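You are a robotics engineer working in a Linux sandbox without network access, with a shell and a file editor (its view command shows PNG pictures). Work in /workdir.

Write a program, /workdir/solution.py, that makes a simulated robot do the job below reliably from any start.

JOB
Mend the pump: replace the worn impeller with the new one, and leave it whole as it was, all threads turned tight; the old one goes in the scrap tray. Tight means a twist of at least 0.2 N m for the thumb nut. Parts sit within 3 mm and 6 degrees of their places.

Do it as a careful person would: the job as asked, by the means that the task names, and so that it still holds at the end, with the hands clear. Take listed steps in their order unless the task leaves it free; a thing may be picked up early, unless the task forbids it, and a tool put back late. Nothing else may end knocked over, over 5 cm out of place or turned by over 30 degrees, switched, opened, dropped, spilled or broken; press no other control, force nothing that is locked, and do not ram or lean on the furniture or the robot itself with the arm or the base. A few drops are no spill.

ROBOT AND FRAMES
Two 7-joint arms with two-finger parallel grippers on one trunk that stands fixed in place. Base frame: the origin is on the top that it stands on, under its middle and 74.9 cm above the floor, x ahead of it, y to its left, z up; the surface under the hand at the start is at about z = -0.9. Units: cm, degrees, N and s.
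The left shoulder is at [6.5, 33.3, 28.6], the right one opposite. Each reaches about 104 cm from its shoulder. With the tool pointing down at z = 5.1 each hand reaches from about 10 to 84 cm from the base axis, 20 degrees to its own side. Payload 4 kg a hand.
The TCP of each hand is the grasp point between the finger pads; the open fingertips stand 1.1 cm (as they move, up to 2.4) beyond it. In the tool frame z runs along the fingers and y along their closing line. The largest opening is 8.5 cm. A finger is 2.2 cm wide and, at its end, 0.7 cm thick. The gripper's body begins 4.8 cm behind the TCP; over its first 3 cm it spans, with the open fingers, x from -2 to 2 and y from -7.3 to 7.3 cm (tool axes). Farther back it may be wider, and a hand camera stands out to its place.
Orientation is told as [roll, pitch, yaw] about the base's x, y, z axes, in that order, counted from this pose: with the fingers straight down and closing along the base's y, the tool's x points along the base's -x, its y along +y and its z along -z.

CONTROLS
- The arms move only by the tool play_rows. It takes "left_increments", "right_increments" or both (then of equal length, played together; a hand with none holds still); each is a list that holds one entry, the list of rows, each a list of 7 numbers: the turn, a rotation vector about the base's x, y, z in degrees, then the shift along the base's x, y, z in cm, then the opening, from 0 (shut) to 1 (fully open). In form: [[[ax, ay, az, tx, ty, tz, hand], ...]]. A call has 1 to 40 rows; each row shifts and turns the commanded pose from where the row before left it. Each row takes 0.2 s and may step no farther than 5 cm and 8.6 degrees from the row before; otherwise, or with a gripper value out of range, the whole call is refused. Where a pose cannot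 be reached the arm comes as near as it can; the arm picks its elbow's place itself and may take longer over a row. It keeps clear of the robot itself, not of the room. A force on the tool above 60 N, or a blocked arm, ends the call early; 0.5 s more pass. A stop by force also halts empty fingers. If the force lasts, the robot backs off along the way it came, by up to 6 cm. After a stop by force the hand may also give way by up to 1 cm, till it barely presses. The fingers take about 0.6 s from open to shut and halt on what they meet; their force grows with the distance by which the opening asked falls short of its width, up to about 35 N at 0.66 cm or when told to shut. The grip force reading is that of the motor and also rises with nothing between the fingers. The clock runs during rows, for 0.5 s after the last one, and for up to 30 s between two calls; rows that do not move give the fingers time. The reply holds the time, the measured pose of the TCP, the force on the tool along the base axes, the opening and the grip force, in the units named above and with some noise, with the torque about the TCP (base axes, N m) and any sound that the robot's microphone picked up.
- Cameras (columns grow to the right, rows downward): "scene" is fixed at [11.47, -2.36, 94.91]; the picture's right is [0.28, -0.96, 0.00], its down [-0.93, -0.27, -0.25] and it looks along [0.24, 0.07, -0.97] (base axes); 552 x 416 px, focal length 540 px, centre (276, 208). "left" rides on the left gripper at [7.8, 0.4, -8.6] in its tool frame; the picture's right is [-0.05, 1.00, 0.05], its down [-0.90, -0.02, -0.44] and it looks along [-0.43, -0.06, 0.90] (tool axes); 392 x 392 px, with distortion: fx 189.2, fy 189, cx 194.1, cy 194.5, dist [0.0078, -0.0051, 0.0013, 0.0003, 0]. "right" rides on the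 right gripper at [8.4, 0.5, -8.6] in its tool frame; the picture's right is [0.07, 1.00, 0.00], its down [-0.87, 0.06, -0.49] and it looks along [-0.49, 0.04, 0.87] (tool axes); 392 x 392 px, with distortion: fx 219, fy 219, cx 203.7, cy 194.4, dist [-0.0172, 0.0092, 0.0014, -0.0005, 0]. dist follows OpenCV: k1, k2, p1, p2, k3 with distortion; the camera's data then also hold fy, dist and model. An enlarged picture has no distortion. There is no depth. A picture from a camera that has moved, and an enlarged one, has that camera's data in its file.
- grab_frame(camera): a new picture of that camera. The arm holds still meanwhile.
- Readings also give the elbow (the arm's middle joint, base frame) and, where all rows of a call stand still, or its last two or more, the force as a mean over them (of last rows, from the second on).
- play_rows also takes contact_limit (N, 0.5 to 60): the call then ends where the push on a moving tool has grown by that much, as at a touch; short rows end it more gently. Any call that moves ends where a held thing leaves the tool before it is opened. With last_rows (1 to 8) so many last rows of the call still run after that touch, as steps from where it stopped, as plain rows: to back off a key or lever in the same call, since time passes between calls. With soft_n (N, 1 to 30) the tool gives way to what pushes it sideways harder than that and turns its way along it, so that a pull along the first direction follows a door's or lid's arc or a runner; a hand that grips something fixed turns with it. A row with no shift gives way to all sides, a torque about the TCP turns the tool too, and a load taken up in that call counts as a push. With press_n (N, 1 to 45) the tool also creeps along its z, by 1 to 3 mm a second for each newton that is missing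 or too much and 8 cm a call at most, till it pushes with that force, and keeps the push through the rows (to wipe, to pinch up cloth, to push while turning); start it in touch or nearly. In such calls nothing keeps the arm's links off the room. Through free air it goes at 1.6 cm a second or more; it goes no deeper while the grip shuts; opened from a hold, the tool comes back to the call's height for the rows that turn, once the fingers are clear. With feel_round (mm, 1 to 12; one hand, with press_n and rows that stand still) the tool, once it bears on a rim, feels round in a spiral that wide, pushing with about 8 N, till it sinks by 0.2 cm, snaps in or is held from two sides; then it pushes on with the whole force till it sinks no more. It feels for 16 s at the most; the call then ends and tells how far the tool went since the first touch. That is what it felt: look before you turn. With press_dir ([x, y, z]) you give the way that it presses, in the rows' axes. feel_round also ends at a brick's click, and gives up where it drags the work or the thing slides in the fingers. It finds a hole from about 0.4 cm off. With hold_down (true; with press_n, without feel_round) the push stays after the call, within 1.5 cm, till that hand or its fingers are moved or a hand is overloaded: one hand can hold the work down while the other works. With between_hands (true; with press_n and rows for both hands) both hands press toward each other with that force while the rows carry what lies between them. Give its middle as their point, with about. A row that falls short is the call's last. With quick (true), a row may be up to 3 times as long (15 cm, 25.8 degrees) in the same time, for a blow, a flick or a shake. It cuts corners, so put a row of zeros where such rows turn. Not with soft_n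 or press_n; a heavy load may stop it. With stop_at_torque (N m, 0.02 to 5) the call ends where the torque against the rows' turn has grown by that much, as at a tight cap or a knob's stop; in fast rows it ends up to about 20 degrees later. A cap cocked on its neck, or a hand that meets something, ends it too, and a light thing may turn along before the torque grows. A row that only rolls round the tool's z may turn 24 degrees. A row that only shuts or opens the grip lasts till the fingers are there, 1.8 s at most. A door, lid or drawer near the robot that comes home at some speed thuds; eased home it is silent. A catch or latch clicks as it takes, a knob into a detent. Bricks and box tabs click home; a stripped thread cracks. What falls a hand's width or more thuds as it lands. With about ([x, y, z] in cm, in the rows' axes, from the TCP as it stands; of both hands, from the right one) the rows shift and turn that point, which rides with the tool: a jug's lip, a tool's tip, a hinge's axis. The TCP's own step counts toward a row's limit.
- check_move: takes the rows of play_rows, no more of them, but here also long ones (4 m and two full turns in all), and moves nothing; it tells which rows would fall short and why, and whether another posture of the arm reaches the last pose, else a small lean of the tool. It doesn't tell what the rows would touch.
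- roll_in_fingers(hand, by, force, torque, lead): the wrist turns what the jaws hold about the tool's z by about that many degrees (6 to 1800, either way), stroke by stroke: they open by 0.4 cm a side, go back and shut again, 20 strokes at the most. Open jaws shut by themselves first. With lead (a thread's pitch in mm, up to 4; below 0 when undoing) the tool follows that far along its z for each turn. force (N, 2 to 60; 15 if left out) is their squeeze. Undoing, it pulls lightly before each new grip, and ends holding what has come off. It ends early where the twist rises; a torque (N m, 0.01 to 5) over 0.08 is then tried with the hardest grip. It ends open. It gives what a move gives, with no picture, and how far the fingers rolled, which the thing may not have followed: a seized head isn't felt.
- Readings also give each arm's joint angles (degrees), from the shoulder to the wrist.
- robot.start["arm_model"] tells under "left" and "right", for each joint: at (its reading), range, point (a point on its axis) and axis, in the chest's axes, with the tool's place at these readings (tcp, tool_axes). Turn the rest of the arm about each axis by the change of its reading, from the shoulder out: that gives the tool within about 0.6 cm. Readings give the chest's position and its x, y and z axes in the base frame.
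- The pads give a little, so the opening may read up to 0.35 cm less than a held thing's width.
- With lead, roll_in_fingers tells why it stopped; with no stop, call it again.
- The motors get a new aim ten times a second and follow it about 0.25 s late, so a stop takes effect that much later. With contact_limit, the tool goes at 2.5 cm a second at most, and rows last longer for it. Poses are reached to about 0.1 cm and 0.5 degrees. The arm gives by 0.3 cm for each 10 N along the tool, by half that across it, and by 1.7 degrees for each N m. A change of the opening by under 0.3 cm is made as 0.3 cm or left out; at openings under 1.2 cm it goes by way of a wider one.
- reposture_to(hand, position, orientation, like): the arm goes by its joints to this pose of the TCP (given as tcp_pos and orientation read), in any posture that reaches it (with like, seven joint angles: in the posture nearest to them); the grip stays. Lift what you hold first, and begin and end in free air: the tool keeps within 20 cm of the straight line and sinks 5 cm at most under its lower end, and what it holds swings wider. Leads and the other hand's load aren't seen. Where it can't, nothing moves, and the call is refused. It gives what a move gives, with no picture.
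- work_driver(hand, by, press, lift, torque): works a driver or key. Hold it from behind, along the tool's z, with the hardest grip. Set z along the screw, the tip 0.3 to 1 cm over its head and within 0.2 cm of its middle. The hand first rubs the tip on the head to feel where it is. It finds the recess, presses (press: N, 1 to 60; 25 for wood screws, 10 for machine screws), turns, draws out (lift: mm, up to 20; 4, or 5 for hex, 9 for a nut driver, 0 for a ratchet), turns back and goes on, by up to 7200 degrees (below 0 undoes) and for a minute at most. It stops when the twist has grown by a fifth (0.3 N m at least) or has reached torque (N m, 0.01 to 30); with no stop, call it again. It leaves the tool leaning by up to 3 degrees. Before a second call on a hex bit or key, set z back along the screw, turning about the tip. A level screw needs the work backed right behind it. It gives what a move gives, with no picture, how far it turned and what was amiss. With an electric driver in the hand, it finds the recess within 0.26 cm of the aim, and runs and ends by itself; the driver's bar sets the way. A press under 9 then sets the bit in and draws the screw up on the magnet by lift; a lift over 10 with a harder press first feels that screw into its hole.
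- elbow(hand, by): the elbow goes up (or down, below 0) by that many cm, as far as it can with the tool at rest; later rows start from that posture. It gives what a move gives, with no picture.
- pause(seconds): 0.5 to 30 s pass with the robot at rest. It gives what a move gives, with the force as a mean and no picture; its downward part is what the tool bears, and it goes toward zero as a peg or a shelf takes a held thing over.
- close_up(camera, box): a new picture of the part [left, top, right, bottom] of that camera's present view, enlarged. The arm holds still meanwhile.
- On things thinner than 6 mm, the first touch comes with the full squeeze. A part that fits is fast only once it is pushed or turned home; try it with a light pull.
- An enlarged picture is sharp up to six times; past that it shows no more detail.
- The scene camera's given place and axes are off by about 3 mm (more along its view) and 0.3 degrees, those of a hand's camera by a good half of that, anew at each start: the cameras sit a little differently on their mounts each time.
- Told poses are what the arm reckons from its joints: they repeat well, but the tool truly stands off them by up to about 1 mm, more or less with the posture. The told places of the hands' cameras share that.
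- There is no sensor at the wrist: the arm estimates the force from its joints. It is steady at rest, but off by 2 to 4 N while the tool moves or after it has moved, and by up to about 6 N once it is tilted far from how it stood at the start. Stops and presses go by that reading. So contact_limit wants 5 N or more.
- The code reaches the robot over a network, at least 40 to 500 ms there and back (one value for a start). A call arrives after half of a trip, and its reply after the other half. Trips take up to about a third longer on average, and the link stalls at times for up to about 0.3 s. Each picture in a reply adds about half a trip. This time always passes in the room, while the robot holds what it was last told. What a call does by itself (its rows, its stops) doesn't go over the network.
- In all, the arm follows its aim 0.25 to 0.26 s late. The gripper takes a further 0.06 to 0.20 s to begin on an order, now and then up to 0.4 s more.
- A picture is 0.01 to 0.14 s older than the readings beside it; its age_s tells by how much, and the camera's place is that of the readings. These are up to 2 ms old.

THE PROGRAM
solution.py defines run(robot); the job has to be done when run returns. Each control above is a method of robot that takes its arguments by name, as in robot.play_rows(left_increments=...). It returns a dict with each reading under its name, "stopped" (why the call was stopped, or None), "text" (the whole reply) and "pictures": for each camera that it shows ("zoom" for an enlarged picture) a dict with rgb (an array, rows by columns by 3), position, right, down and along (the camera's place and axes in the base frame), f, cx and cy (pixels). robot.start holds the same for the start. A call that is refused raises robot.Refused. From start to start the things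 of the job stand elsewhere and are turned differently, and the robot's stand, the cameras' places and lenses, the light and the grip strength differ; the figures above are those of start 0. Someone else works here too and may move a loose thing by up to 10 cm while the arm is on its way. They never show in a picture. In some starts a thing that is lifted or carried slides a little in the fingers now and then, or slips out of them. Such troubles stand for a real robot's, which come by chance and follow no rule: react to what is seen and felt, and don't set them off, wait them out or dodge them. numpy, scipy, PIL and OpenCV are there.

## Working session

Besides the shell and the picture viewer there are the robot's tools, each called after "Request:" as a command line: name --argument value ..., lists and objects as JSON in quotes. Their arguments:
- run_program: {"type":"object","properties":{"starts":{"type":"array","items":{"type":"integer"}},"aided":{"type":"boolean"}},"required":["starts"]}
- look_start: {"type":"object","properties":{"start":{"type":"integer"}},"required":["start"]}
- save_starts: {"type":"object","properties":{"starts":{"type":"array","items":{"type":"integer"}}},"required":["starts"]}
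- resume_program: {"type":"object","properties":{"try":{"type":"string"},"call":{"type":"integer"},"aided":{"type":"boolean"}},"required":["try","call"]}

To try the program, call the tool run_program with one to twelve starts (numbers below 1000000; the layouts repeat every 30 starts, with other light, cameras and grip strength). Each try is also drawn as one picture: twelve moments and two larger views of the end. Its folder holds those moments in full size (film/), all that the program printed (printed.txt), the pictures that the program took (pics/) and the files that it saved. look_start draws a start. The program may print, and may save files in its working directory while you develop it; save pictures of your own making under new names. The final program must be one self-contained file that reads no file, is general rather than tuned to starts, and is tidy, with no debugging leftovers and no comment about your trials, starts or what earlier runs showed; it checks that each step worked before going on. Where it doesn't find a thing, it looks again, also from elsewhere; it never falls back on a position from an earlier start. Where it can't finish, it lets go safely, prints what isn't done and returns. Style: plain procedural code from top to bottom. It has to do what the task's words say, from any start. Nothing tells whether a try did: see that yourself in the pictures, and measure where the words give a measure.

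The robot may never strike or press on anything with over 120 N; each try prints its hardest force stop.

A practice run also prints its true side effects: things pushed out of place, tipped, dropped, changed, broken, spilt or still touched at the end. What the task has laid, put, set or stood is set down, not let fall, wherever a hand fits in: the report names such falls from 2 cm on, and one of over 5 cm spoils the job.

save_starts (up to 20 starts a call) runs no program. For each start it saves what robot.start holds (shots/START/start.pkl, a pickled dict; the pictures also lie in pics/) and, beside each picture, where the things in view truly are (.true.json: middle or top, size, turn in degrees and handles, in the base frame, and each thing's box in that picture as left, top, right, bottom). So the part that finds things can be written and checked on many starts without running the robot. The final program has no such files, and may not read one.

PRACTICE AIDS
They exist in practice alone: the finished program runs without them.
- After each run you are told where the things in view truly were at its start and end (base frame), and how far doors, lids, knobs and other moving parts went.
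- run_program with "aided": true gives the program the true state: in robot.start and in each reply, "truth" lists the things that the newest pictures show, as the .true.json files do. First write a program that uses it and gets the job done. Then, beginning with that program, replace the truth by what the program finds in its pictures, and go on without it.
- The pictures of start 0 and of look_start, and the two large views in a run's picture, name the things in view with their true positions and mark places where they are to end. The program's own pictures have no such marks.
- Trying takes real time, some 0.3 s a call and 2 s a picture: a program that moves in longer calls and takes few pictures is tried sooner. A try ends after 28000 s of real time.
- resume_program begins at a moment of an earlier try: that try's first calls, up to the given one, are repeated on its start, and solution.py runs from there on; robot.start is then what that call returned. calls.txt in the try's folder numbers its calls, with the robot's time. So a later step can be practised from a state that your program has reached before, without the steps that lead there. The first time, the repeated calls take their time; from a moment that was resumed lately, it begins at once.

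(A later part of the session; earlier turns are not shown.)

View /workdir/v.png

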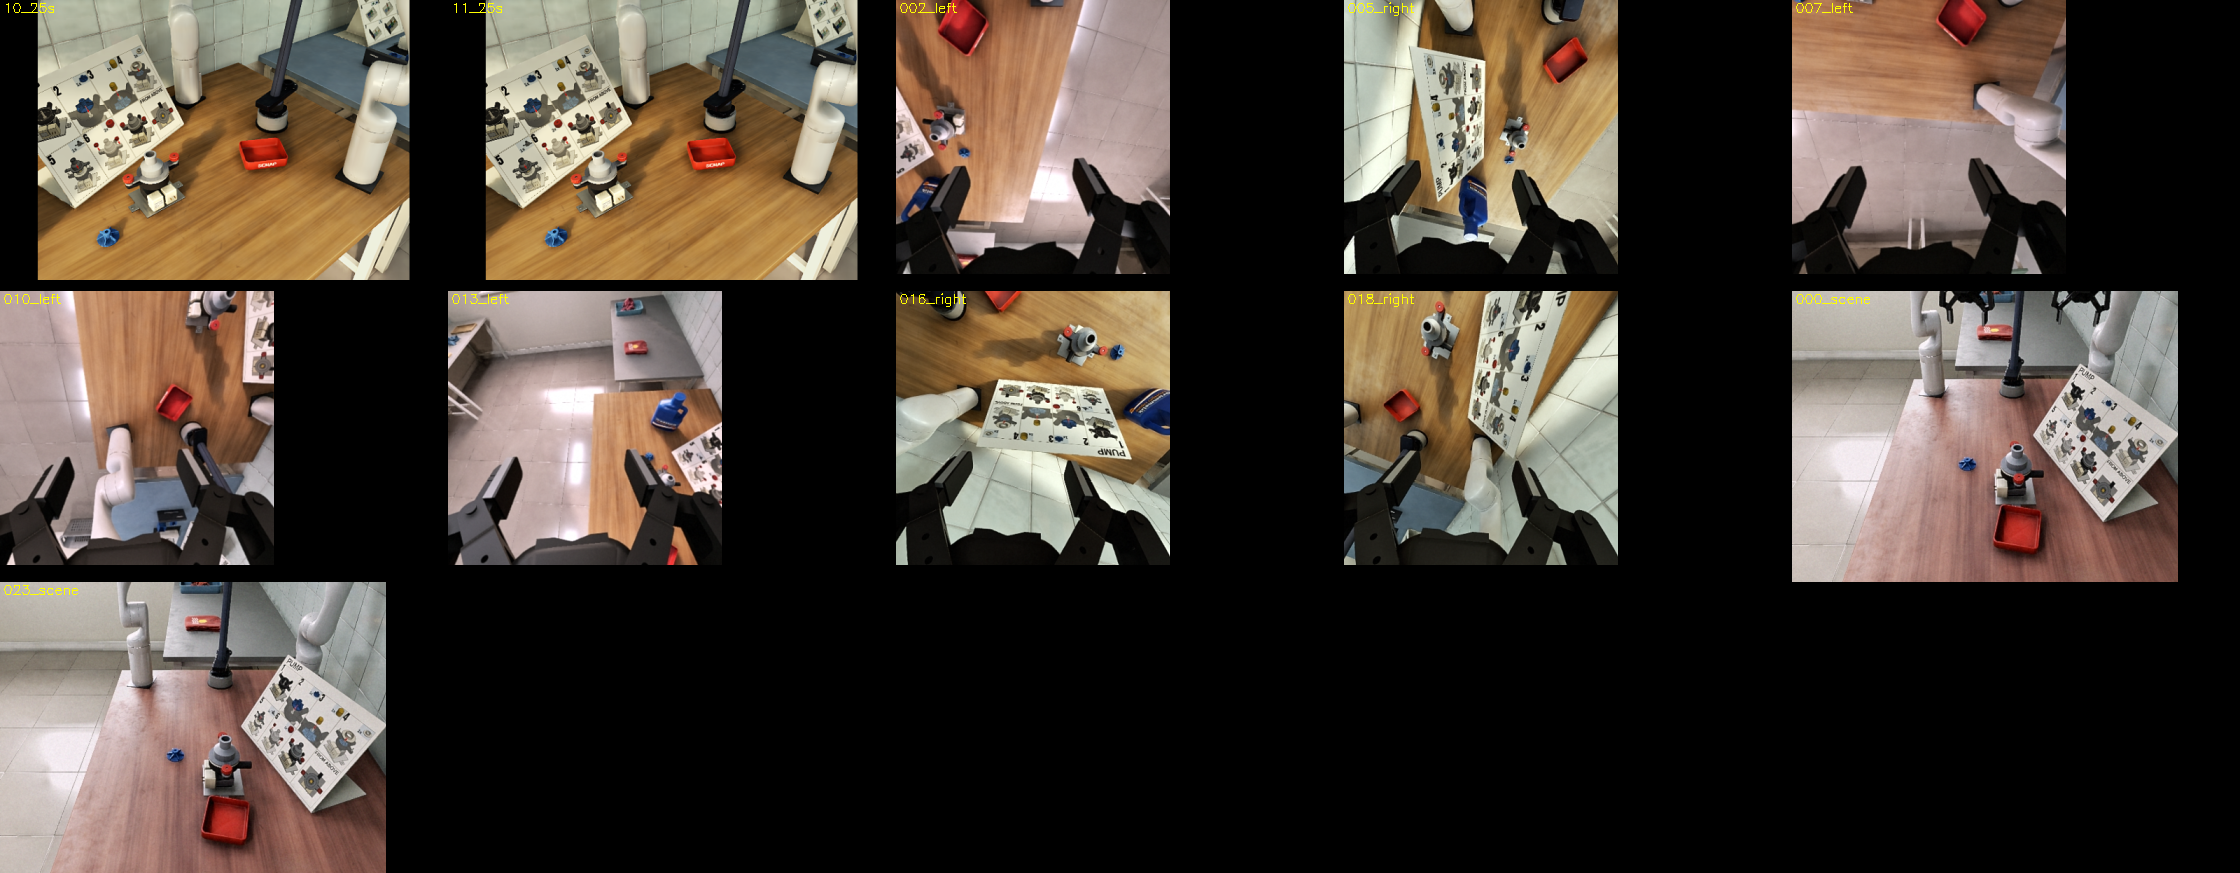

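```bash
cd /workdir; ls; wc -l src/* dev/*; cat src/a_head.py
```

```text
dev
m0.png
m1.png
m2.png
m3.png
m4.png
mont.py
pics
runs
shots
solution.py
src
start0
t.py
v.png
v2.png
  103 src/a_head.py
  186 src/b_vision.py
  187 src/c_motion.py
   46 dev/dims.py
    9 dev/util.py
   24 dev/x1.py
   13 dev/x2.py
   40 dev/x_base.py
  608 total
"""Mend the pump: take it apart, swap the impeller and build it up again.

Lengths are in cm and angles in degrees. A part's pose is the middle of its
foot and a rotation. Part sizes are nominal; the true scale is measured.
"""
from itertools import combinations
from types import SimpleNamespace

import cv2
import numpy as np
from scipy import ndimage
from scipy.spatial.transform import Rotation

UP = np.array([0.0, 0.0, 1.0])
FINGERS_DOWN = np.diag([-1.0, 1.0, -1.0])
SIDE = {"left": 1, "right": -1}
OTHER = {"left": "right", "right": "left"}
FULL_OPENING = 8.5
UPPER_ARM, FOREARM, WRIST_TO_TCP = 42.1, 31.4, 31.0
NEAREST, FARTHEST = 26.5, 72.3      # wrist from shoulder
TALLEST = 31.0                      # of the things that stand about
MAP_X = np.arange(-12.0, 116.0)
MAP_Y = np.arange(-70.0, 71.0)

STUD = 6.35                         # from the pump's axis
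PUMP_HEIGHT = 14.39
COVER_EYE_POINTS = 80               # edge points on the ends of the cover's ears
PITCH = 0.08
TIGHT = 0.35                        # N m, with a margin over the 0.2 asked for

# profile: half section (radius, height); edges: its corners that show as circles;
# width, tips: where the fingers hold it; seat: height of its foot in the pump;
# entry: how far above the seat it first meets the pump;
# rests: tilts and foot heights at which it can lie.
SHAPES = {
    "nut": SimpleNamespace(
        profile=[(.29, 0), (.69, 0), (.69, .42), (1.16, .42), (1.24, .54), (1.24, 1.39),
                 (1.16, 1.5), (.29, 1.5)],
        edges=[0, 1, 2, 4, 5, 6, 7], radius=1.25, height=1.5, width=2.5, tips=.3,
        seat=9.17, entry=1.05, rests=[(0, 0), (180, 1.5), (90, 1.24)]),
    "cover": SimpleNamespace(
        profile=[(2.4, 0), (3.93, 0), (3.93, .43), (2.73, .45), (2.72, 2.41), (1.4, 3.33),
                 (1.4, 5.15), (1.51, 5.25), (1.51, 5.58), (1.43, 5.69), (1.05, 5.69),
                 (1.05, 3.1), (2.4, 2.2)],
        edges=[0, 1, 2, 3, 4, 5, 8, 9, 10], radius=3.95, height=5.69, width=3.02, tips=3.55,
        seat=8.7, entry=1.55, rests=[(0, 0), (115, 3.74)]),
    "ring": SimpleNamespace(
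        profile=[(1.82, 0), (3.25, 0), (3.25, .6), (3.91, .6), (3.93, .87), (2.26, .87),
                 (2.26, 1.87), (2.2, 1.97), (1.82, 1.97)],
        edges=[0, 1, 3, 4, 7, 8], radius=3.95, height=1.97, width=4.5, tips=1.03,
        seat=7.83, entry=.65, rests=[(0, 0), (180, 1.97)]),
    "cap": SimpleNamespace(
        profile=[(.42, 0), (.88, 0), (.88, 1.35), (.69, 1.5), (0, 1.5), (0, 1), (.42, 1)],
        edges=[0, 1, 2, 3], radius=.9, height=1.5, width=1.75, tips=.2,
        seat=9.03, entry=.85, rests=[(0, 0), (180, 1.5), (90, .88)]),
    "impeller": SimpleNamespace(
        profile=[(.42, 0), (2.52, 0), (2.52, .25), (.88, .25), (.88, 2.17), (.82, 2.25),
                 (.39, 2.25)],
        edges=[0, 1, 2, 4, 6], radius=2.55, height=2.25, width=1.75, tips=1.35,
        seat=6.72, entry=3.15, rests=[(0, 0), (180, 2.25), (140, 2.25)]),
}


# ---------------------------------------------------------------- geometry

def turn(vector):
    return Rotation.from_rotvec(vector, degrees=True).as_matrix()


def spin(yaw):
    return turn([0, 0, yaw])


def heading(vector):
    return np.degrees(np.arctan2(vector[1], vector[0]))


def wrap(angle, period=360):
    return (angle + period / 2) % period - period / 2


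def tilt_of(rot):
    return np.degrees(np.arccos(np.clip(rot[2, 2], -1, 1)))


def lean_and_yaw(rot):
    """Split a rotation into a yaw and then a lean (a level rotation vector)."""
    axis = np.cross(UP, rot[:, 2])
    size = np.linalg.norm(axis)
    lean = (axis / size if size > 1e-9 else np.array([1.0, 0, 0])) * tilt_of(rot)
    return lean, heading((turn(-lean) @ rot)[:, 0])


def tip_length(opening):
    """How far the fingertips stand beyond the TCP."""
    return np.sqrt(5.715 ** 2 - (opening / 2 - 0.6) ** 2) - 3.315


def require(condition, complaint):
    if not condition:
        raise RuntimeError(complaint)
```

```bash
cd /workdir; cat src/b_vision.py
```

```text
# ------------------------------------------------------------------ vision

def project(view, points):
    """Pixel columns and rows of points; far outside for points behind the camera."""
    axes = np.array([view["right"], view["down"], view["along"]], np.float32)
    local = (np.asarray(points) - view["position"]).astype(np.float32) @ axes.T
    depth = np.maximum(local[..., 2], 1e-2)
    x, y = local[..., 0] / depth, local[..., 1] / depth
    if "dist" in view:
        r2 = np.minimum(x * x + y * y, 2.5)
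        gain = 1 + view["dist"][0] * r2 + view["dist"][1] * r2 * r2
        x, y = x * gain, y * gain
    u = np.clip(view["cx"] - 0.5 + view["f"] * x, -9999, 9999)
    v = np.clip(view["cy"] - 0.5 + view.get("fy", view["f"]) * y, -9999, 9999)
    return np.float32(u), np.float32(v)


def sample(image, view, points):
    """The image's values at a two-dimensional array of points; zero outside it."""
    return cv2.remap(np.float32(image), *project(view, points), cv2.INTER_LINEAR)


def edge_field(view, blur):
    """Edge strength and direction (as a doubled angle), evened out for contrast."""
    if "edges" not in view:
        image = cv2.GaussianBlur(np.sqrt(np.float32(view["rgb"]) + 10), (0, 0), 1.1)
        gx, gy = cv2.Sobel(image, -1, 1, 0) / 8, cv2.Sobel(image, -1, 0, 1) / 8
        xx, xy, yy = (gx * gx).sum(2), (gx * gy).sum(2), (gy * gy).sum(2)
        level = 2 * cv2.GaussianBlur(xx + yy, (0, 0), 3.3) + 0.07 ** 2
        view["edges"] = np.dstack([(xx - yy) / level, 2 * xy / level])
    if blur < 0.5:
        return view["edges"]
    return cv2.GaussianBlur(view["edges"], (0, 0), blur) * np.float32(np.hypot(1, blur / 1.2))


def arc(x, radius, height, start=0, span=360, count=48):
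    angle = np.radians(start + span * (np.arange(count) + 0.5) / count)
    cos, sin = np.cos(angle), np.sin(angle)
    return np.c_[x + radius * cos, radius * sin, height + 0 * cos, -sin, cos, 0 * cos]


def segment(start, end, count):
    start, end = np.array(start, float), np.array(end, float)
    along = np.tile((end - start) / np.linalg.norm(end - start), (count, 1))
    return np.c_[np.linspace(start, end, count + 2)[1:-1], along]


def outline(kind, eye):
    """Points and tangents of the edges that an eye sees, in the part's frame."""
    if kind == "closed pump":
        nuts = [np.array([x, 0, 0.52]) for x in (STUD, -STUD)]
        return np.vstack([outline("cover", eye)[:-COVER_EYE_POINTS]]
                         + [outline("nut", eye - at) + np.r_[at, 0, 0, 0] for at in nuts])
    shape = SHAPES[kind]
    lines = [arc(0, *shape.profile[i]) for i in shape.edges]
    for (r0, z0), (r1, z1) in zip(shape.profile, shape.profile[1:]):
        if abs(r0 - r1) < 0.02 and z1 - z0 > 0.8 and np.hypot(*eye[:2]) > 2 * r0:
            graze = np.degrees(np.arccos(r0 / np.hypot(*eye[:2])))
            for side in (graze, -graze):
                foot = spin(heading(eye) + side) @ [r0, 0, 0]
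                lines.append(segment(foot + z0 * UP, foot + z1 * UP, 6))
    if kind == "impeller":
        lines += [segment(spin(a) @ [1, y, 1.2], spin(a) @ [2.5, y, 1.0], 6)
                  for a in range(0, 360, 60) for y in (0.1, -0.1)]
    if kind == "cover":
        lines += [segment([x * 3.9, y, .45], [x * 5.7, y, .45], 10)
                  for x in (1, -1) for y in (0.82, -0.82)]
    lines = np.vstack(lines)
    solid = cv2.fillPoly(np.zeros((400, 300), np.uint8),
                         [np.int32(np.round(np.array(shape.profile) * 50)) + [0, 5]], 1)
    solid = cv2.erode(solid, np.ones((3, 3), np.uint8))
    rays = eye - lines[:, :3]
    rays /= np.linalg.norm(rays, axis=1)[:, None]
    way = lines[:, None, :3] + rays[:, None] * np.geomspace(0.06, 8, 50)[:, None]
    rows = np.clip(np.int32(way[..., 2] * 50 + 5.5), 0, 399)
    columns = np.clip(np.int32(np.hypot(way[..., 0], way[..., 1]) * 50 + 0.5), 0, 299)
    lines = lines[~solid[rows, columns].any(1)]
    if kind == "cover":
        count = COVER_EYE_POINTS // 4
        lines = np.vstack([lines, arc(STUD, .37, .5, count=count), arc(-STUD, .37, .5, count=count),
                           arc(STUD, 1, .45, -110, 220, count), arc(-STUD, 1, .45, 70, 220, count)])
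    return lines


def seen_edges(view, kind, scale, pos, rot):
    """Edge points about pos that this view shows, and the field's value on a true edge."""
    lines = outline(kind, rot.T @ (view["position"] - pos) / scale)
    points, tangents = scale * lines[:, :3] @ rot.T, lines[:, 3:] @ rot.T
    u, v = project(view, pos + points)
    u2, v2 = project(view, pos + points + 0.05 * tangents)
    angle = 2 * np.arctan2(v2 - v, u2 - u)
    rows, columns = view["rgb"].shape[:2]
    shown = (u > 2) & (u < columns - 3) & (v > 2) & (v < rows - 3)
    if "tool" in view:
        tcp, axes, opening = view["tool"]
        eye, ends = (view["position"] - tcp) @ axes, (pos + points - tcp) @ axes
        way = np.linspace(eye + 0 * ends, ends, 60)
        y = abs(way[..., 1]) - opening / 2
        shown &= ~((abs(way[..., 0]) < 1.15) & (y > -0.03) & (y < 1.3)
                   & (way[..., 2] < tip_length(opening))).any(0)
    return points[shown], -np.c_[np.cos(angle), np.sin(angle)][shown]


def agreement(view, field, points, expected):
    """For each row of points, how well they lie on edges of the right direction."""
    if len(expected) < 20:
        return np.zeros(len(points))
    return np.einsum("ijk,jk->i", sample(field, view, points), expected) / len(expected)


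def pixels_per_cm(view, point):
    return view["f"] / max(1.0, (point - view["position"]) @ view["along"])


def fit(views, kind, scale, pos, rot, shift, twist=(0, 0, 0), growth=0.0, mount=0.0, axes=None):
    """Refine a pose by a shrinking random search.

    shift and twist (along axes), growth and mount are the expected errors of
    the position, the rotation, the scale and the camera's place on the hand.
    """
    axes = np.eye(3) if axes is None else axes
    random = np.random.default_rng(0)
    prior = np.r_[shift, twist, growth, mount, mount].astype(float)
    free = prior > 0
    middle = np.array([0, 0, SHAPES[kind].height / 2 if kind in SHAPES else 0]) * scale
    centre = pos + rot @ middle
    mean, spread = np.zeros(9), np.diag(prior[free] ** 2)
    for blur in (0.12, 0.06, 0.03, 0.012, 0):
        turned = turn(axes @ mean[3:6])
        now = centre + axes @ mean[:3] - turned @ rot @ middle
        edges = [seen_edges(view, kind, scale, now, turned @ rot) for view in views]
        fields = [edge_field(view, blur * pixels_per_cm(view, centre)) for view in views]
        for _ in range(4):
            tries = np.tile(mean, (200, 1))
            tries[1:, free] = random.multivariate_normal(mean[free], spread, 199)
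            turns = turn(tries[:, 3:6] @ axes.T) * (1 + tries[:, 6, None, None])
            scores = np.zeros(len(tries))
            for view, field, (points, expected) in zip(views, fields, edges):
                centres = centre + tries[:, :3] @ axes.T
                if mount:
                    centres = centres - tries[:, 7:] @ view["tool"][1][:, :2].T
                moved = (points @ turned - rot @ middle) @ turns.transpose(0, 2, 1)
                scores += agreement(view, field, moved + centres[:, None], expected) / len(views)
            order = np.argsort(0.004 * ((tries[:, free] / prior[free]) ** 2).sum(1) - scores)
            steps = tries[order[:20]][:, free] - mean[free]
            spread = 0.3 * spread + 0.8 * steps.T @ steps / len(steps)
            mean = tries[order[:10]].mean(0)
    rot = turn(axes @ mean[3:6]) @ rot
    return SimpleNamespace(pos=centre + axes @ mean[:3] - rot @ middle * (1 + mean[6]), rot=rot,
                           scale=scale * (1 + mean[6]), mount=mean[7:], score=scores[order[0]])


def sweep(view, kind, scale, guesses, span):
    """The best of some poses, each shifted level over a grid of +-span."""
    steps = np.linspace(-span, span, 2 * int(span / 0.15) + 1)
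    shifts = np.array([(x, y, 0) for x in steps for y in steps])
    field = edge_field(view, 0.08 * pixels_per_cm(view, guesses[0][0]))
    best = (-np.inf, None, None)
    for pos, rot in guesses:
        points, expected = seen_edges(view, kind, scale, pos, rot)
        scores = agreement(view, field, pos + shifts[:, None] + points, expected)
        if scores.max() > best[0]:
            best = (scores.max(), pos + shifts[scores.argmax()], rot)
    return best[1:]


def tint(view):
    """Log ratios red to green and green to blue, and the brightness."""
    image = cv2.GaussianBlur(np.float32(view["rgb"]), (0, 0), 0.8)
    logs = np.log(image + 8)
    return logs[..., 0] - logs[..., 1], logs[..., 1] - logs[..., 2], image.max(2)


def colour_mask(view, colour):
    red, green, light = tint(view)
    if colour == "red":
        return (red > 0.8) & (green < 0.45 * red) & (light > 40)
    if colour == "blue":
        return (red + green < -0.55) & (red < -0.15) & (light > 25)
    if colour == "yellow":
        return (green > 0.6) & (red > 0) & (red < 0.7) & (light > 60)
    if colour == "brown":
        return (red > 0.15) & (red < 0.8) & (green > 0) & (green < 0.6)
    return (abs(red) < 0.22) & (abs(green) < 0.25) & (light > 55)
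```

```bash
cd /workdir; cat src/c_motion.py; cat dev/x2.py; cat dev/util.py; cat mont.py
```

```text
# --------------------------------------------------------- arms and cameras

def order(job, control, **arguments):
    """Call a control of the robot and keep its readings."""
    job.now = getattr(job.robot, control)(**arguments)
    job.sounds += str(job.now.get("heard", ""))
    return job.now


def tool(job, hand):
    angles = Rotation.from_euler("xyz", job.now[hand + "_orientation"], degrees=True)
    return np.array(job.now[hand + "_tcp_pos"], float), angles.as_matrix() @ FINGERS_DOWN


def shoulder(job, hand):
    model = job.robot.start["arm_model"][hand]["point"]
    return np.array([model[0][0], model[0][1], model[1][2]]) + job.robot.start["chest position"]


def corrected(job, camera, picture):
    """A picture with its camera's measured place and, for a hand's, the fingers' pose."""
    view = dict(picture)
    if camera in SIDE:
        tcp, axes = tool(job, camera)
        view["position"] = view["position"] + axes @ job.mount_error[camera]
        view["tool"] = (tcp, axes, job.now[camera + "_width"])
    return view


def wide_view(job, camera):
    return corrected(job, camera, job.robot.grab_frame(camera=camera)["pictures"][camera])


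def close_view(job, camera, point, radius):
    """An enlarged picture of the ball about a point."""
    view = dict(job.first_views[camera])
    if camera in SIDE:
        (tcp0, axes0, _), (tcp, axes) = view["tool"], tool(job, camera)
        view["position"] = tcp + axes @ axes0.T @ (view["position"] - tcp0)
        for name in ("right", "down", "along"):
            view[name] = axes @ axes0.T @ view[name]
    rows, columns = view["rgb"].shape[:2]
    half = np.clip(radius * pixels_per_cm(view, point), 20, rows / 2)
    u, v = project(view, point)
    u, v = np.clip(u, half, columns - half), np.clip(v, half, rows - half)
    box = [int(u - half), int(v - half), int(u + half), int(v + half)]
    return corrected(job, camera, job.robot.close_up(camera=camera, box=box)["pictures"]["zoom"])


def row(job, hand, shift=(0, 0, 0), rotation=(0, 0, 0)):
    return [float(x) for x in (*rotation, *shift, job.opening[hand] / FULL_OPENING)]


def play(job, hand, rows, **options):
    """Play rows with one hand; give the reason if they were stopped."""
    for first in range(0, len(rows), 40):
        increments = {hand + "_increments": [rows[first:first + 40]]}
        reply = order(job, "play_rows", **increments, **options)
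        if job.held and job.held.hand == hand and reply[hand + "_width"] < 0.5:
            job.held.part.lost, job.held = True, None
            raise RuntimeError("the part slipped out of the fingers")
        if reply["stopped"]:
            return reply["stopped"]
    return ""


def set_opening(job, hand, opening):
    job.opening[hand] = min(opening, FULL_OPENING)
    play(job, hand, [row(job, hand)] * 2)


def poses_between(job, hand, start, goal):
    """Poses that lead round the shoulder, with the yaw that keeps the wrist in its range."""
    base = shoulder(job, hand)
    (lean0, yaw0), (lean1, yaw1) = (lean_and_yaw(axes @ FINGERS_DOWN) for _, axes in (start, goal))
    from_base, to_base = start[0] - base, goal[0] - base
    swing = wrap(heading(to_base) - heading(from_base))
    yaw = wrap(yaw1 - yaw0)
    if abs(yaw) > 10 or abs(swing) > 10:
        wrist = -SIDE[hand] * job.now[hand + "_joint angles"][6] - swing
        yaw = wrap(wrist + yaw) - wrist
    count = int(max(np.linalg.norm(goal[0] - start[0]) / 3.3,
                    (abs(yaw) + np.linalg.norm(lean1 - lean0)) / 8)) + 1
    unswung = spin(-swing) @ to_base
    return [(base + spin(t * swing) @ (from_base + t * (unswung - from_base)),
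             turn(lean0 + t * (lean1 - lean0)) @ spin(yaw0 + t * yaw) @ FINGERS_DOWN)
            for t in np.linspace(0, 1, count + 1)]


def follow(job, hand, poses):
    """Move through poses, the first of which is the present one."""
    rows = []
    for (pos0, axes0), (pos1, axes1) in zip(poses, poses[1:]):
        rotation = Rotation.from_matrix(axes1 @ axes0.T).as_rotvec(degrees=True)
        count = int(np.ceil(max(np.linalg.norm(pos1 - pos0) / 4.2, np.linalg.norm(rotation) / 8.5)
                            - 1e-6))
        if count:
            rows += [row(job, hand, (pos1 - pos0) / count, rotation / count)] * count
    stopped = play(job, hand, rows + [row(job, hand)])
    require(not stopped, f"the {hand} arm was stopped on its way: {stopped}")
    require(np.linalg.norm(tool(job, hand)[0] - poses[-1][0]) < 1.0, f"the {hand} arm fell short")


def move(job, hand, pos, axes):
    follow(job, hand, poses_between(job, hand, tool(job, hand), (np.array(pos, float), axes)))


def settle(job, hand, pos, axes):
    """Take out the last error of a pose in free air."""
    for _ in range(3):
        now, now_axes = tool(job, hand)
        if np.linalg.norm(now - pos) < 0.06 and np.linalg.norm(now_axes - axes) < 0.012:
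            return
        follow(job, hand, [(now, now_axes), (pos, axes)])


def creep(job, hand, shift, limit, step=0.2):
    """Shift slowly till the push has grown by limit; tell whether it has."""
    count = int(np.linalg.norm(shift) / step) + 1
    return bool(play(job, hand, [row(job, hand, shift / count)] * count, contact_limit=limit))


def touch(job, hand, way, depth, expected):
    """Go up to depth along a way till contact; a touch before the expected one is tried twice."""
    start, gone = tool(job, hand)[0], 0.0
    for _ in range(3):
        touched = creep(job, hand, way * (depth - gone), 6)
        before, gone = gone, (tool(job, hand)[0] - start) @ way
        if not touched or gone > expected - 0.2 or 0 < before > gone - 0.05:
            break
    return touched, gone


def ready_pose(hand, yaw):
    return np.array([33.0, 24 * SIDE[hand], 50]), spin(yaw * SIDE[hand]) @ FINGERS_DOWN


def raise_elbow(job, hand):
    """Bring the elbow back over the line from the shoulder to the wrist if it has swung out."""
    tcp, axes = tool(job, hand)
    base = shoulder(job, hand)
    across = spin(heading(tcp - WRIST_TO_TCP * axes[:, 2] - base))[:, 1]
    if abs((job.now[hand + "_elbow"] - base) @ across) > 9:
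        try:
            order(job, "elbow", hand=hand, by=30)
        except job.robot.Refused:
            pass


def stow(job, hand):
    """Lift an arm high over its own foot, out of the other's way."""
    if hand in job.stowed:
        return
    travel(job, hand, *ready_pose(hand, 170))
    move(job, hand, [42, 29 * SIDE[hand], 80], turn([0, -60, 0]) @ ready_pose(hand, 170)[1])
    raise_elbow(job, hand)
    job.stowed.add(hand)


def call_in(job, hand):
    """Make this hand the working one."""
    stow(job, OTHER[hand])
    if hand in job.stowed:
        move(job, hand, *ready_pose(hand, 170))
        job.stowed.remove(hand)


def travel(job, hand, pos, axes):
    """Go up, over all that stands in the way, and down to a pose."""
    start = tool(job, hand)
    poses = poses_between(job, hand, start, (pos, axes))
    low = min(start[0][2], pos[2])
    needed = np.array([max(low, clear_height(job, hand, *pose)) for pose in poses])
    needed = ndimage.maximum_filter1d(needed, 3)
    needed = np.maximum(needed, [pose[0][2] for pose in poses])
    heights = np.minimum(np.maximum.accumulate(needed), np.maximum.accumulate(needed[::-1])[::-1])
    lifted = [(np.r_[at[:2], min(height, max(at[2], highest_reach(job, hand, at, way)))], way)
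              for (at, way), height in zip(poses, heights)]
    follow(job, hand, [start] + lifted + [(pos, axes)])
    raise_elbow(job, hand)


def highest_reach(job, hand, pos, axes):
    wrist = pos - WRIST_TO_TCP * axes[:, 2] - shoulder(job, hand)
    return pos[2] - wrist[2] + np.sqrt(max(0, (FARTHEST + 0.5) ** 2 - wrist[:2] @ wrist[:2]))


def clear_height(job,hand,pos,axes): return 36
def run(robot):
    job = SimpleNamespace(robot=robot, now=robot.start, sounds="", held=None, stowed=set(),
        opening={h: FULL_OPENING for h in SIDE}, mount_error={h: np.zeros(3) for h in SIDE})
    job.first_views={c:corrected(job,c,p) for c,p in robot.start['pictures'].items()}
    def el(h): print(np.round(job.now[h+'_elbow']).astype(int),int(job.now[h+'_joint angles'][6]),end='|')
    for hand in SIDE:
        travel(job,hand,*ready_pose(hand,0)); wide_view(job,hand); el(hand)
    for hand in SIDE:
        for yaw in (85,170):
            move(job,hand,*ready_pose(hand,yaw)); wide_view(job,hand)
        stow(job,hand); wide_view(job,hand); el(hand)
    wide_view(job,'scene')
import json,cv2,numpy as np,glob
def load(run,n):
    f=glob.glob(f'/workdir/runs/{run:03d}_*/pics/{n:03d}_*.png')[0]
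    return loadf(f)
def loadf(f):
    v=json.load(open(f[:-4]+'.json'))
    for k in ('position','right','down','along'): v[k]=np.array(v[k],float)
    v['rgb']=cv2.imread(f)[:,:,::-1].copy()
    return v
import sys,cv2,numpy as np
def mont(files,out,cols=3,scale=1.0,label=True):
    ims=[cv2.imread(f) if isinstance(f,str) else f for f in files]
    ims=[cv2.resize(i,None,fx=scale,fy=scale,interpolation=cv2.INTER_AREA if scale<1 else cv2.INTER_CUBIC) for i in ims]
    h=max(i.shape[0] for i in ims);w=max(i.shape[1] for i in ims)
    rows=(len(ims)+cols-1)//cols
    M=np.zeros((rows*h,cols*w,3),np.uint8)
    for k,i in enumerate(ims):
        i=i.copy()
        if label and isinstance(files[k],str): cv2.putText(i,files[k].split('/')[-1][:-4],(3,12),0,0.45,(0,255,255),1)
        M[k//cols*h:k//cols*h+i.shape[0],k%cols*w:k%cols*w+i.shape[1]]=i
    cv2.imwrite(out,M)
if __name__=='__main__':
    mont(sys.argv[4:],sys.argv[1],int(sys.argv[2]),float(sys.argv[3]))
```

```bash
cd /workdir; ls runs; ls runs/016_start28/pics; python3 mont.py m0.png 4 0.9 runs/016_start28/pics/*.png; python3 mont.py m1.png 4 0.9 runs/016_start8/pics/*.png; ls shots/0 shots/0/*; cat shots/0/pics/*scene*.true.json | head -c 3000; cat runs/016_start28/printed.txt; cat runs/016_start8/printed.txt
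```

```text
003_start4
004_start0
005_start0
006_start0
007_start0
008_start0
009_start0
010_start0
011_start0
012_start0
013_start0
014_start0
015_start0
016_start1
016_start20
016_start27
016_start28
016_start4
016_start8
000_left.json
000_left.png
000_right.json
000_right.png
000_scene.json
000_scene.png
002_left.json
002_left.png
005_right.json
005_right.png
007_left.json
007_left.png
010_left.json
010_left.png
013_left.json
013_left.png
016_right.json
016_right.png
018_right.json
018_right.png
shots/0/start.pkl

shots/0:
pics
start.pkl

shots/0/pics:
000_left.json
000_left.png
000_left.true.json
000_right.json
000_right.png
000_right.true.json
000_scene.json
000_scene.png
000_scene.true.json
{"time_s": 0.0, "things": [{"name": "impeller", "centre": [37.4, 15.0, 0.2], "size": [5.0, 5.0, 2.2], "yaw": 132.0, "tilt": 0, "foot_top_z": [-0.9, 1.3], "box": [211, 167, 238, 195]}, {"name": "inlet ring", "centre": [33.1, 5.8, 7.9], "size": [7.9, 7.9, 2.0], "yaw": -98.0, "tilt": 0, "foot_top_z": [6.9, 8.9]}, {"name": "pump cover", "centre": [33.1, 5.8, 10.6], "size": [14.7, 7.9, 5.7], "yaw": -98.0, "tilt": 0, "foot_top_z": [7.8, 13.5], "box": [230, 182, 295, 229]}, {"name": "retaining cap", "centre": [33.1, 5.8, 8.9], "size": [1.8, 1.8, 1.5], "yaw": -98.0, "tilt": 0, "foot_top_z": [8.1, 9.6], "box": [260, 197, 269, 203]}, {"name": "thumb nut", "centre": [34.0, 12.1, 9.1], "size": [2.5, 2.5, 1.5], "yaw": -164.0, "tilt": 0, "foot_top_z": [8.3, 9.8], "box": [222, 179, 237, 196]}, {"name": "thumb nut", "centre": [32.2, -0.5, 9.1], "size": [2.5, 2.5, 1.5], "yaw": -168.0, "tilt": 0, "foot_top_z": [8.3, 9.8], "box": [293, 211, 308, 227]}, {"name": "worn impeller", "centre": [33.1, 5.8, 6.9], "size": [5.0, 5.0, 2.2], "yaw": -98.0, "tilt": 0, "foot_top_z": [5.8, 8.1], "box": [258, 195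, 271, 201]}, {"name": "scrap", "top": [38.2, -11.3, -0.5], "size": [11.5, 9.7], "yaw": 29.0}, {"name": "scrap tray", "centre": [38.2, -11.3, 0.5], "size": [12.0, 10.3, 2.8], "yaw": 29.0, "tilt": 0, "foot_top_z": [-0.9, 1.9], "box": [330, 177, 402, 254]}, {"name": "travel wash tube", "centre": [60.2, -28.5, 6.1], "size": [4.9, 3.6, 14.0], "yaw": 70.0, "tilt": 0, "foot_top_z": [-0.9, 13.1], "box": [483, 123, 496, 138]}, {"name": "laundry detergent", "centre": [36.9, 39.3, 13.4], "size": [16.5, 9.2, 28.6], "yaw": -154.0, "tilt": 0, "foot_top_z": [-0.9, 27.7], "handles": [[30.9, 36.5, 15.3]], "box": [30, 84, 125, 190]}, {"name": "leaflet", "centre": [64.8, 5.7, 11.5], "size": [39.2, 18.0, 24.7], "yaw": -81.0, "tilt": 0, "foot_top_z": [-0.9, 23.8], "box": [204, 0, 447, 120]}]}[ 5 33 71] 162|[  5 -33  71] 163|[-3 32 70] 6|Traceback (most recent call last):
  File "<frozen runpy>", line 203, in _run_module_as_main
  File "<frozen runpy>", line 88, in _run_code
  File "solution.py", line 488, in run
    stow(job,hand); wide_view(job,hand); el(hand)
    ~~~~^^^^^^^^^^
  File "solution.py", line 444, in stow
    move(job, hand, [42, 29 * SIDE[hand], 80], turn([0, -60, 0]) @ ready_pose(hand, 170)[1])
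    ~~~~^^^^^^^^^^^^^^^^^^^^^^^^^^^^^^^^^^^^^^^^^^^^^^^^^^^^^^^^^^^^^^^^^^^^^^^^^^^^^^^^^^^^
  File "solution.py", line 394, in move
    follow(job, hand, poses_between(job, hand, tool(job, hand), (np.array(pos, float), axes)))
    ~~~~~~^^^^^^^^^^^^^^^^^^^^^^^^^^^^^^^^^^^^^^^^^^^^^^^^^^^^^^^^^^^^^^^^^^^^^^^^^^^^^^^^^^^^
  File "solution.py", line 389, in follow
    require(not stopped, f"the {hand} arm was stopped on its way: {stopped}")
    ~~~~~~~^^^^^^^^^^^^^^^^^^^^^^^^^^^^^^^^^^^^^^^^^^^^^^^^^^^^^^^^^^^^^^^^^^
  File "solution.py", line 101, in require
    raise RuntimeError(complaint)
RuntimeError: the right arm was stopped on its way: stopped in row 4 (right hand): the force on the tool passed its limit at 60 N (the readings are from after the stop); the commanded pose is now the measured one
[ 5 33 71] 163|[  5 -34  71] 161|[-3 30 70] 10|[ -2 -36  70] -1|
```

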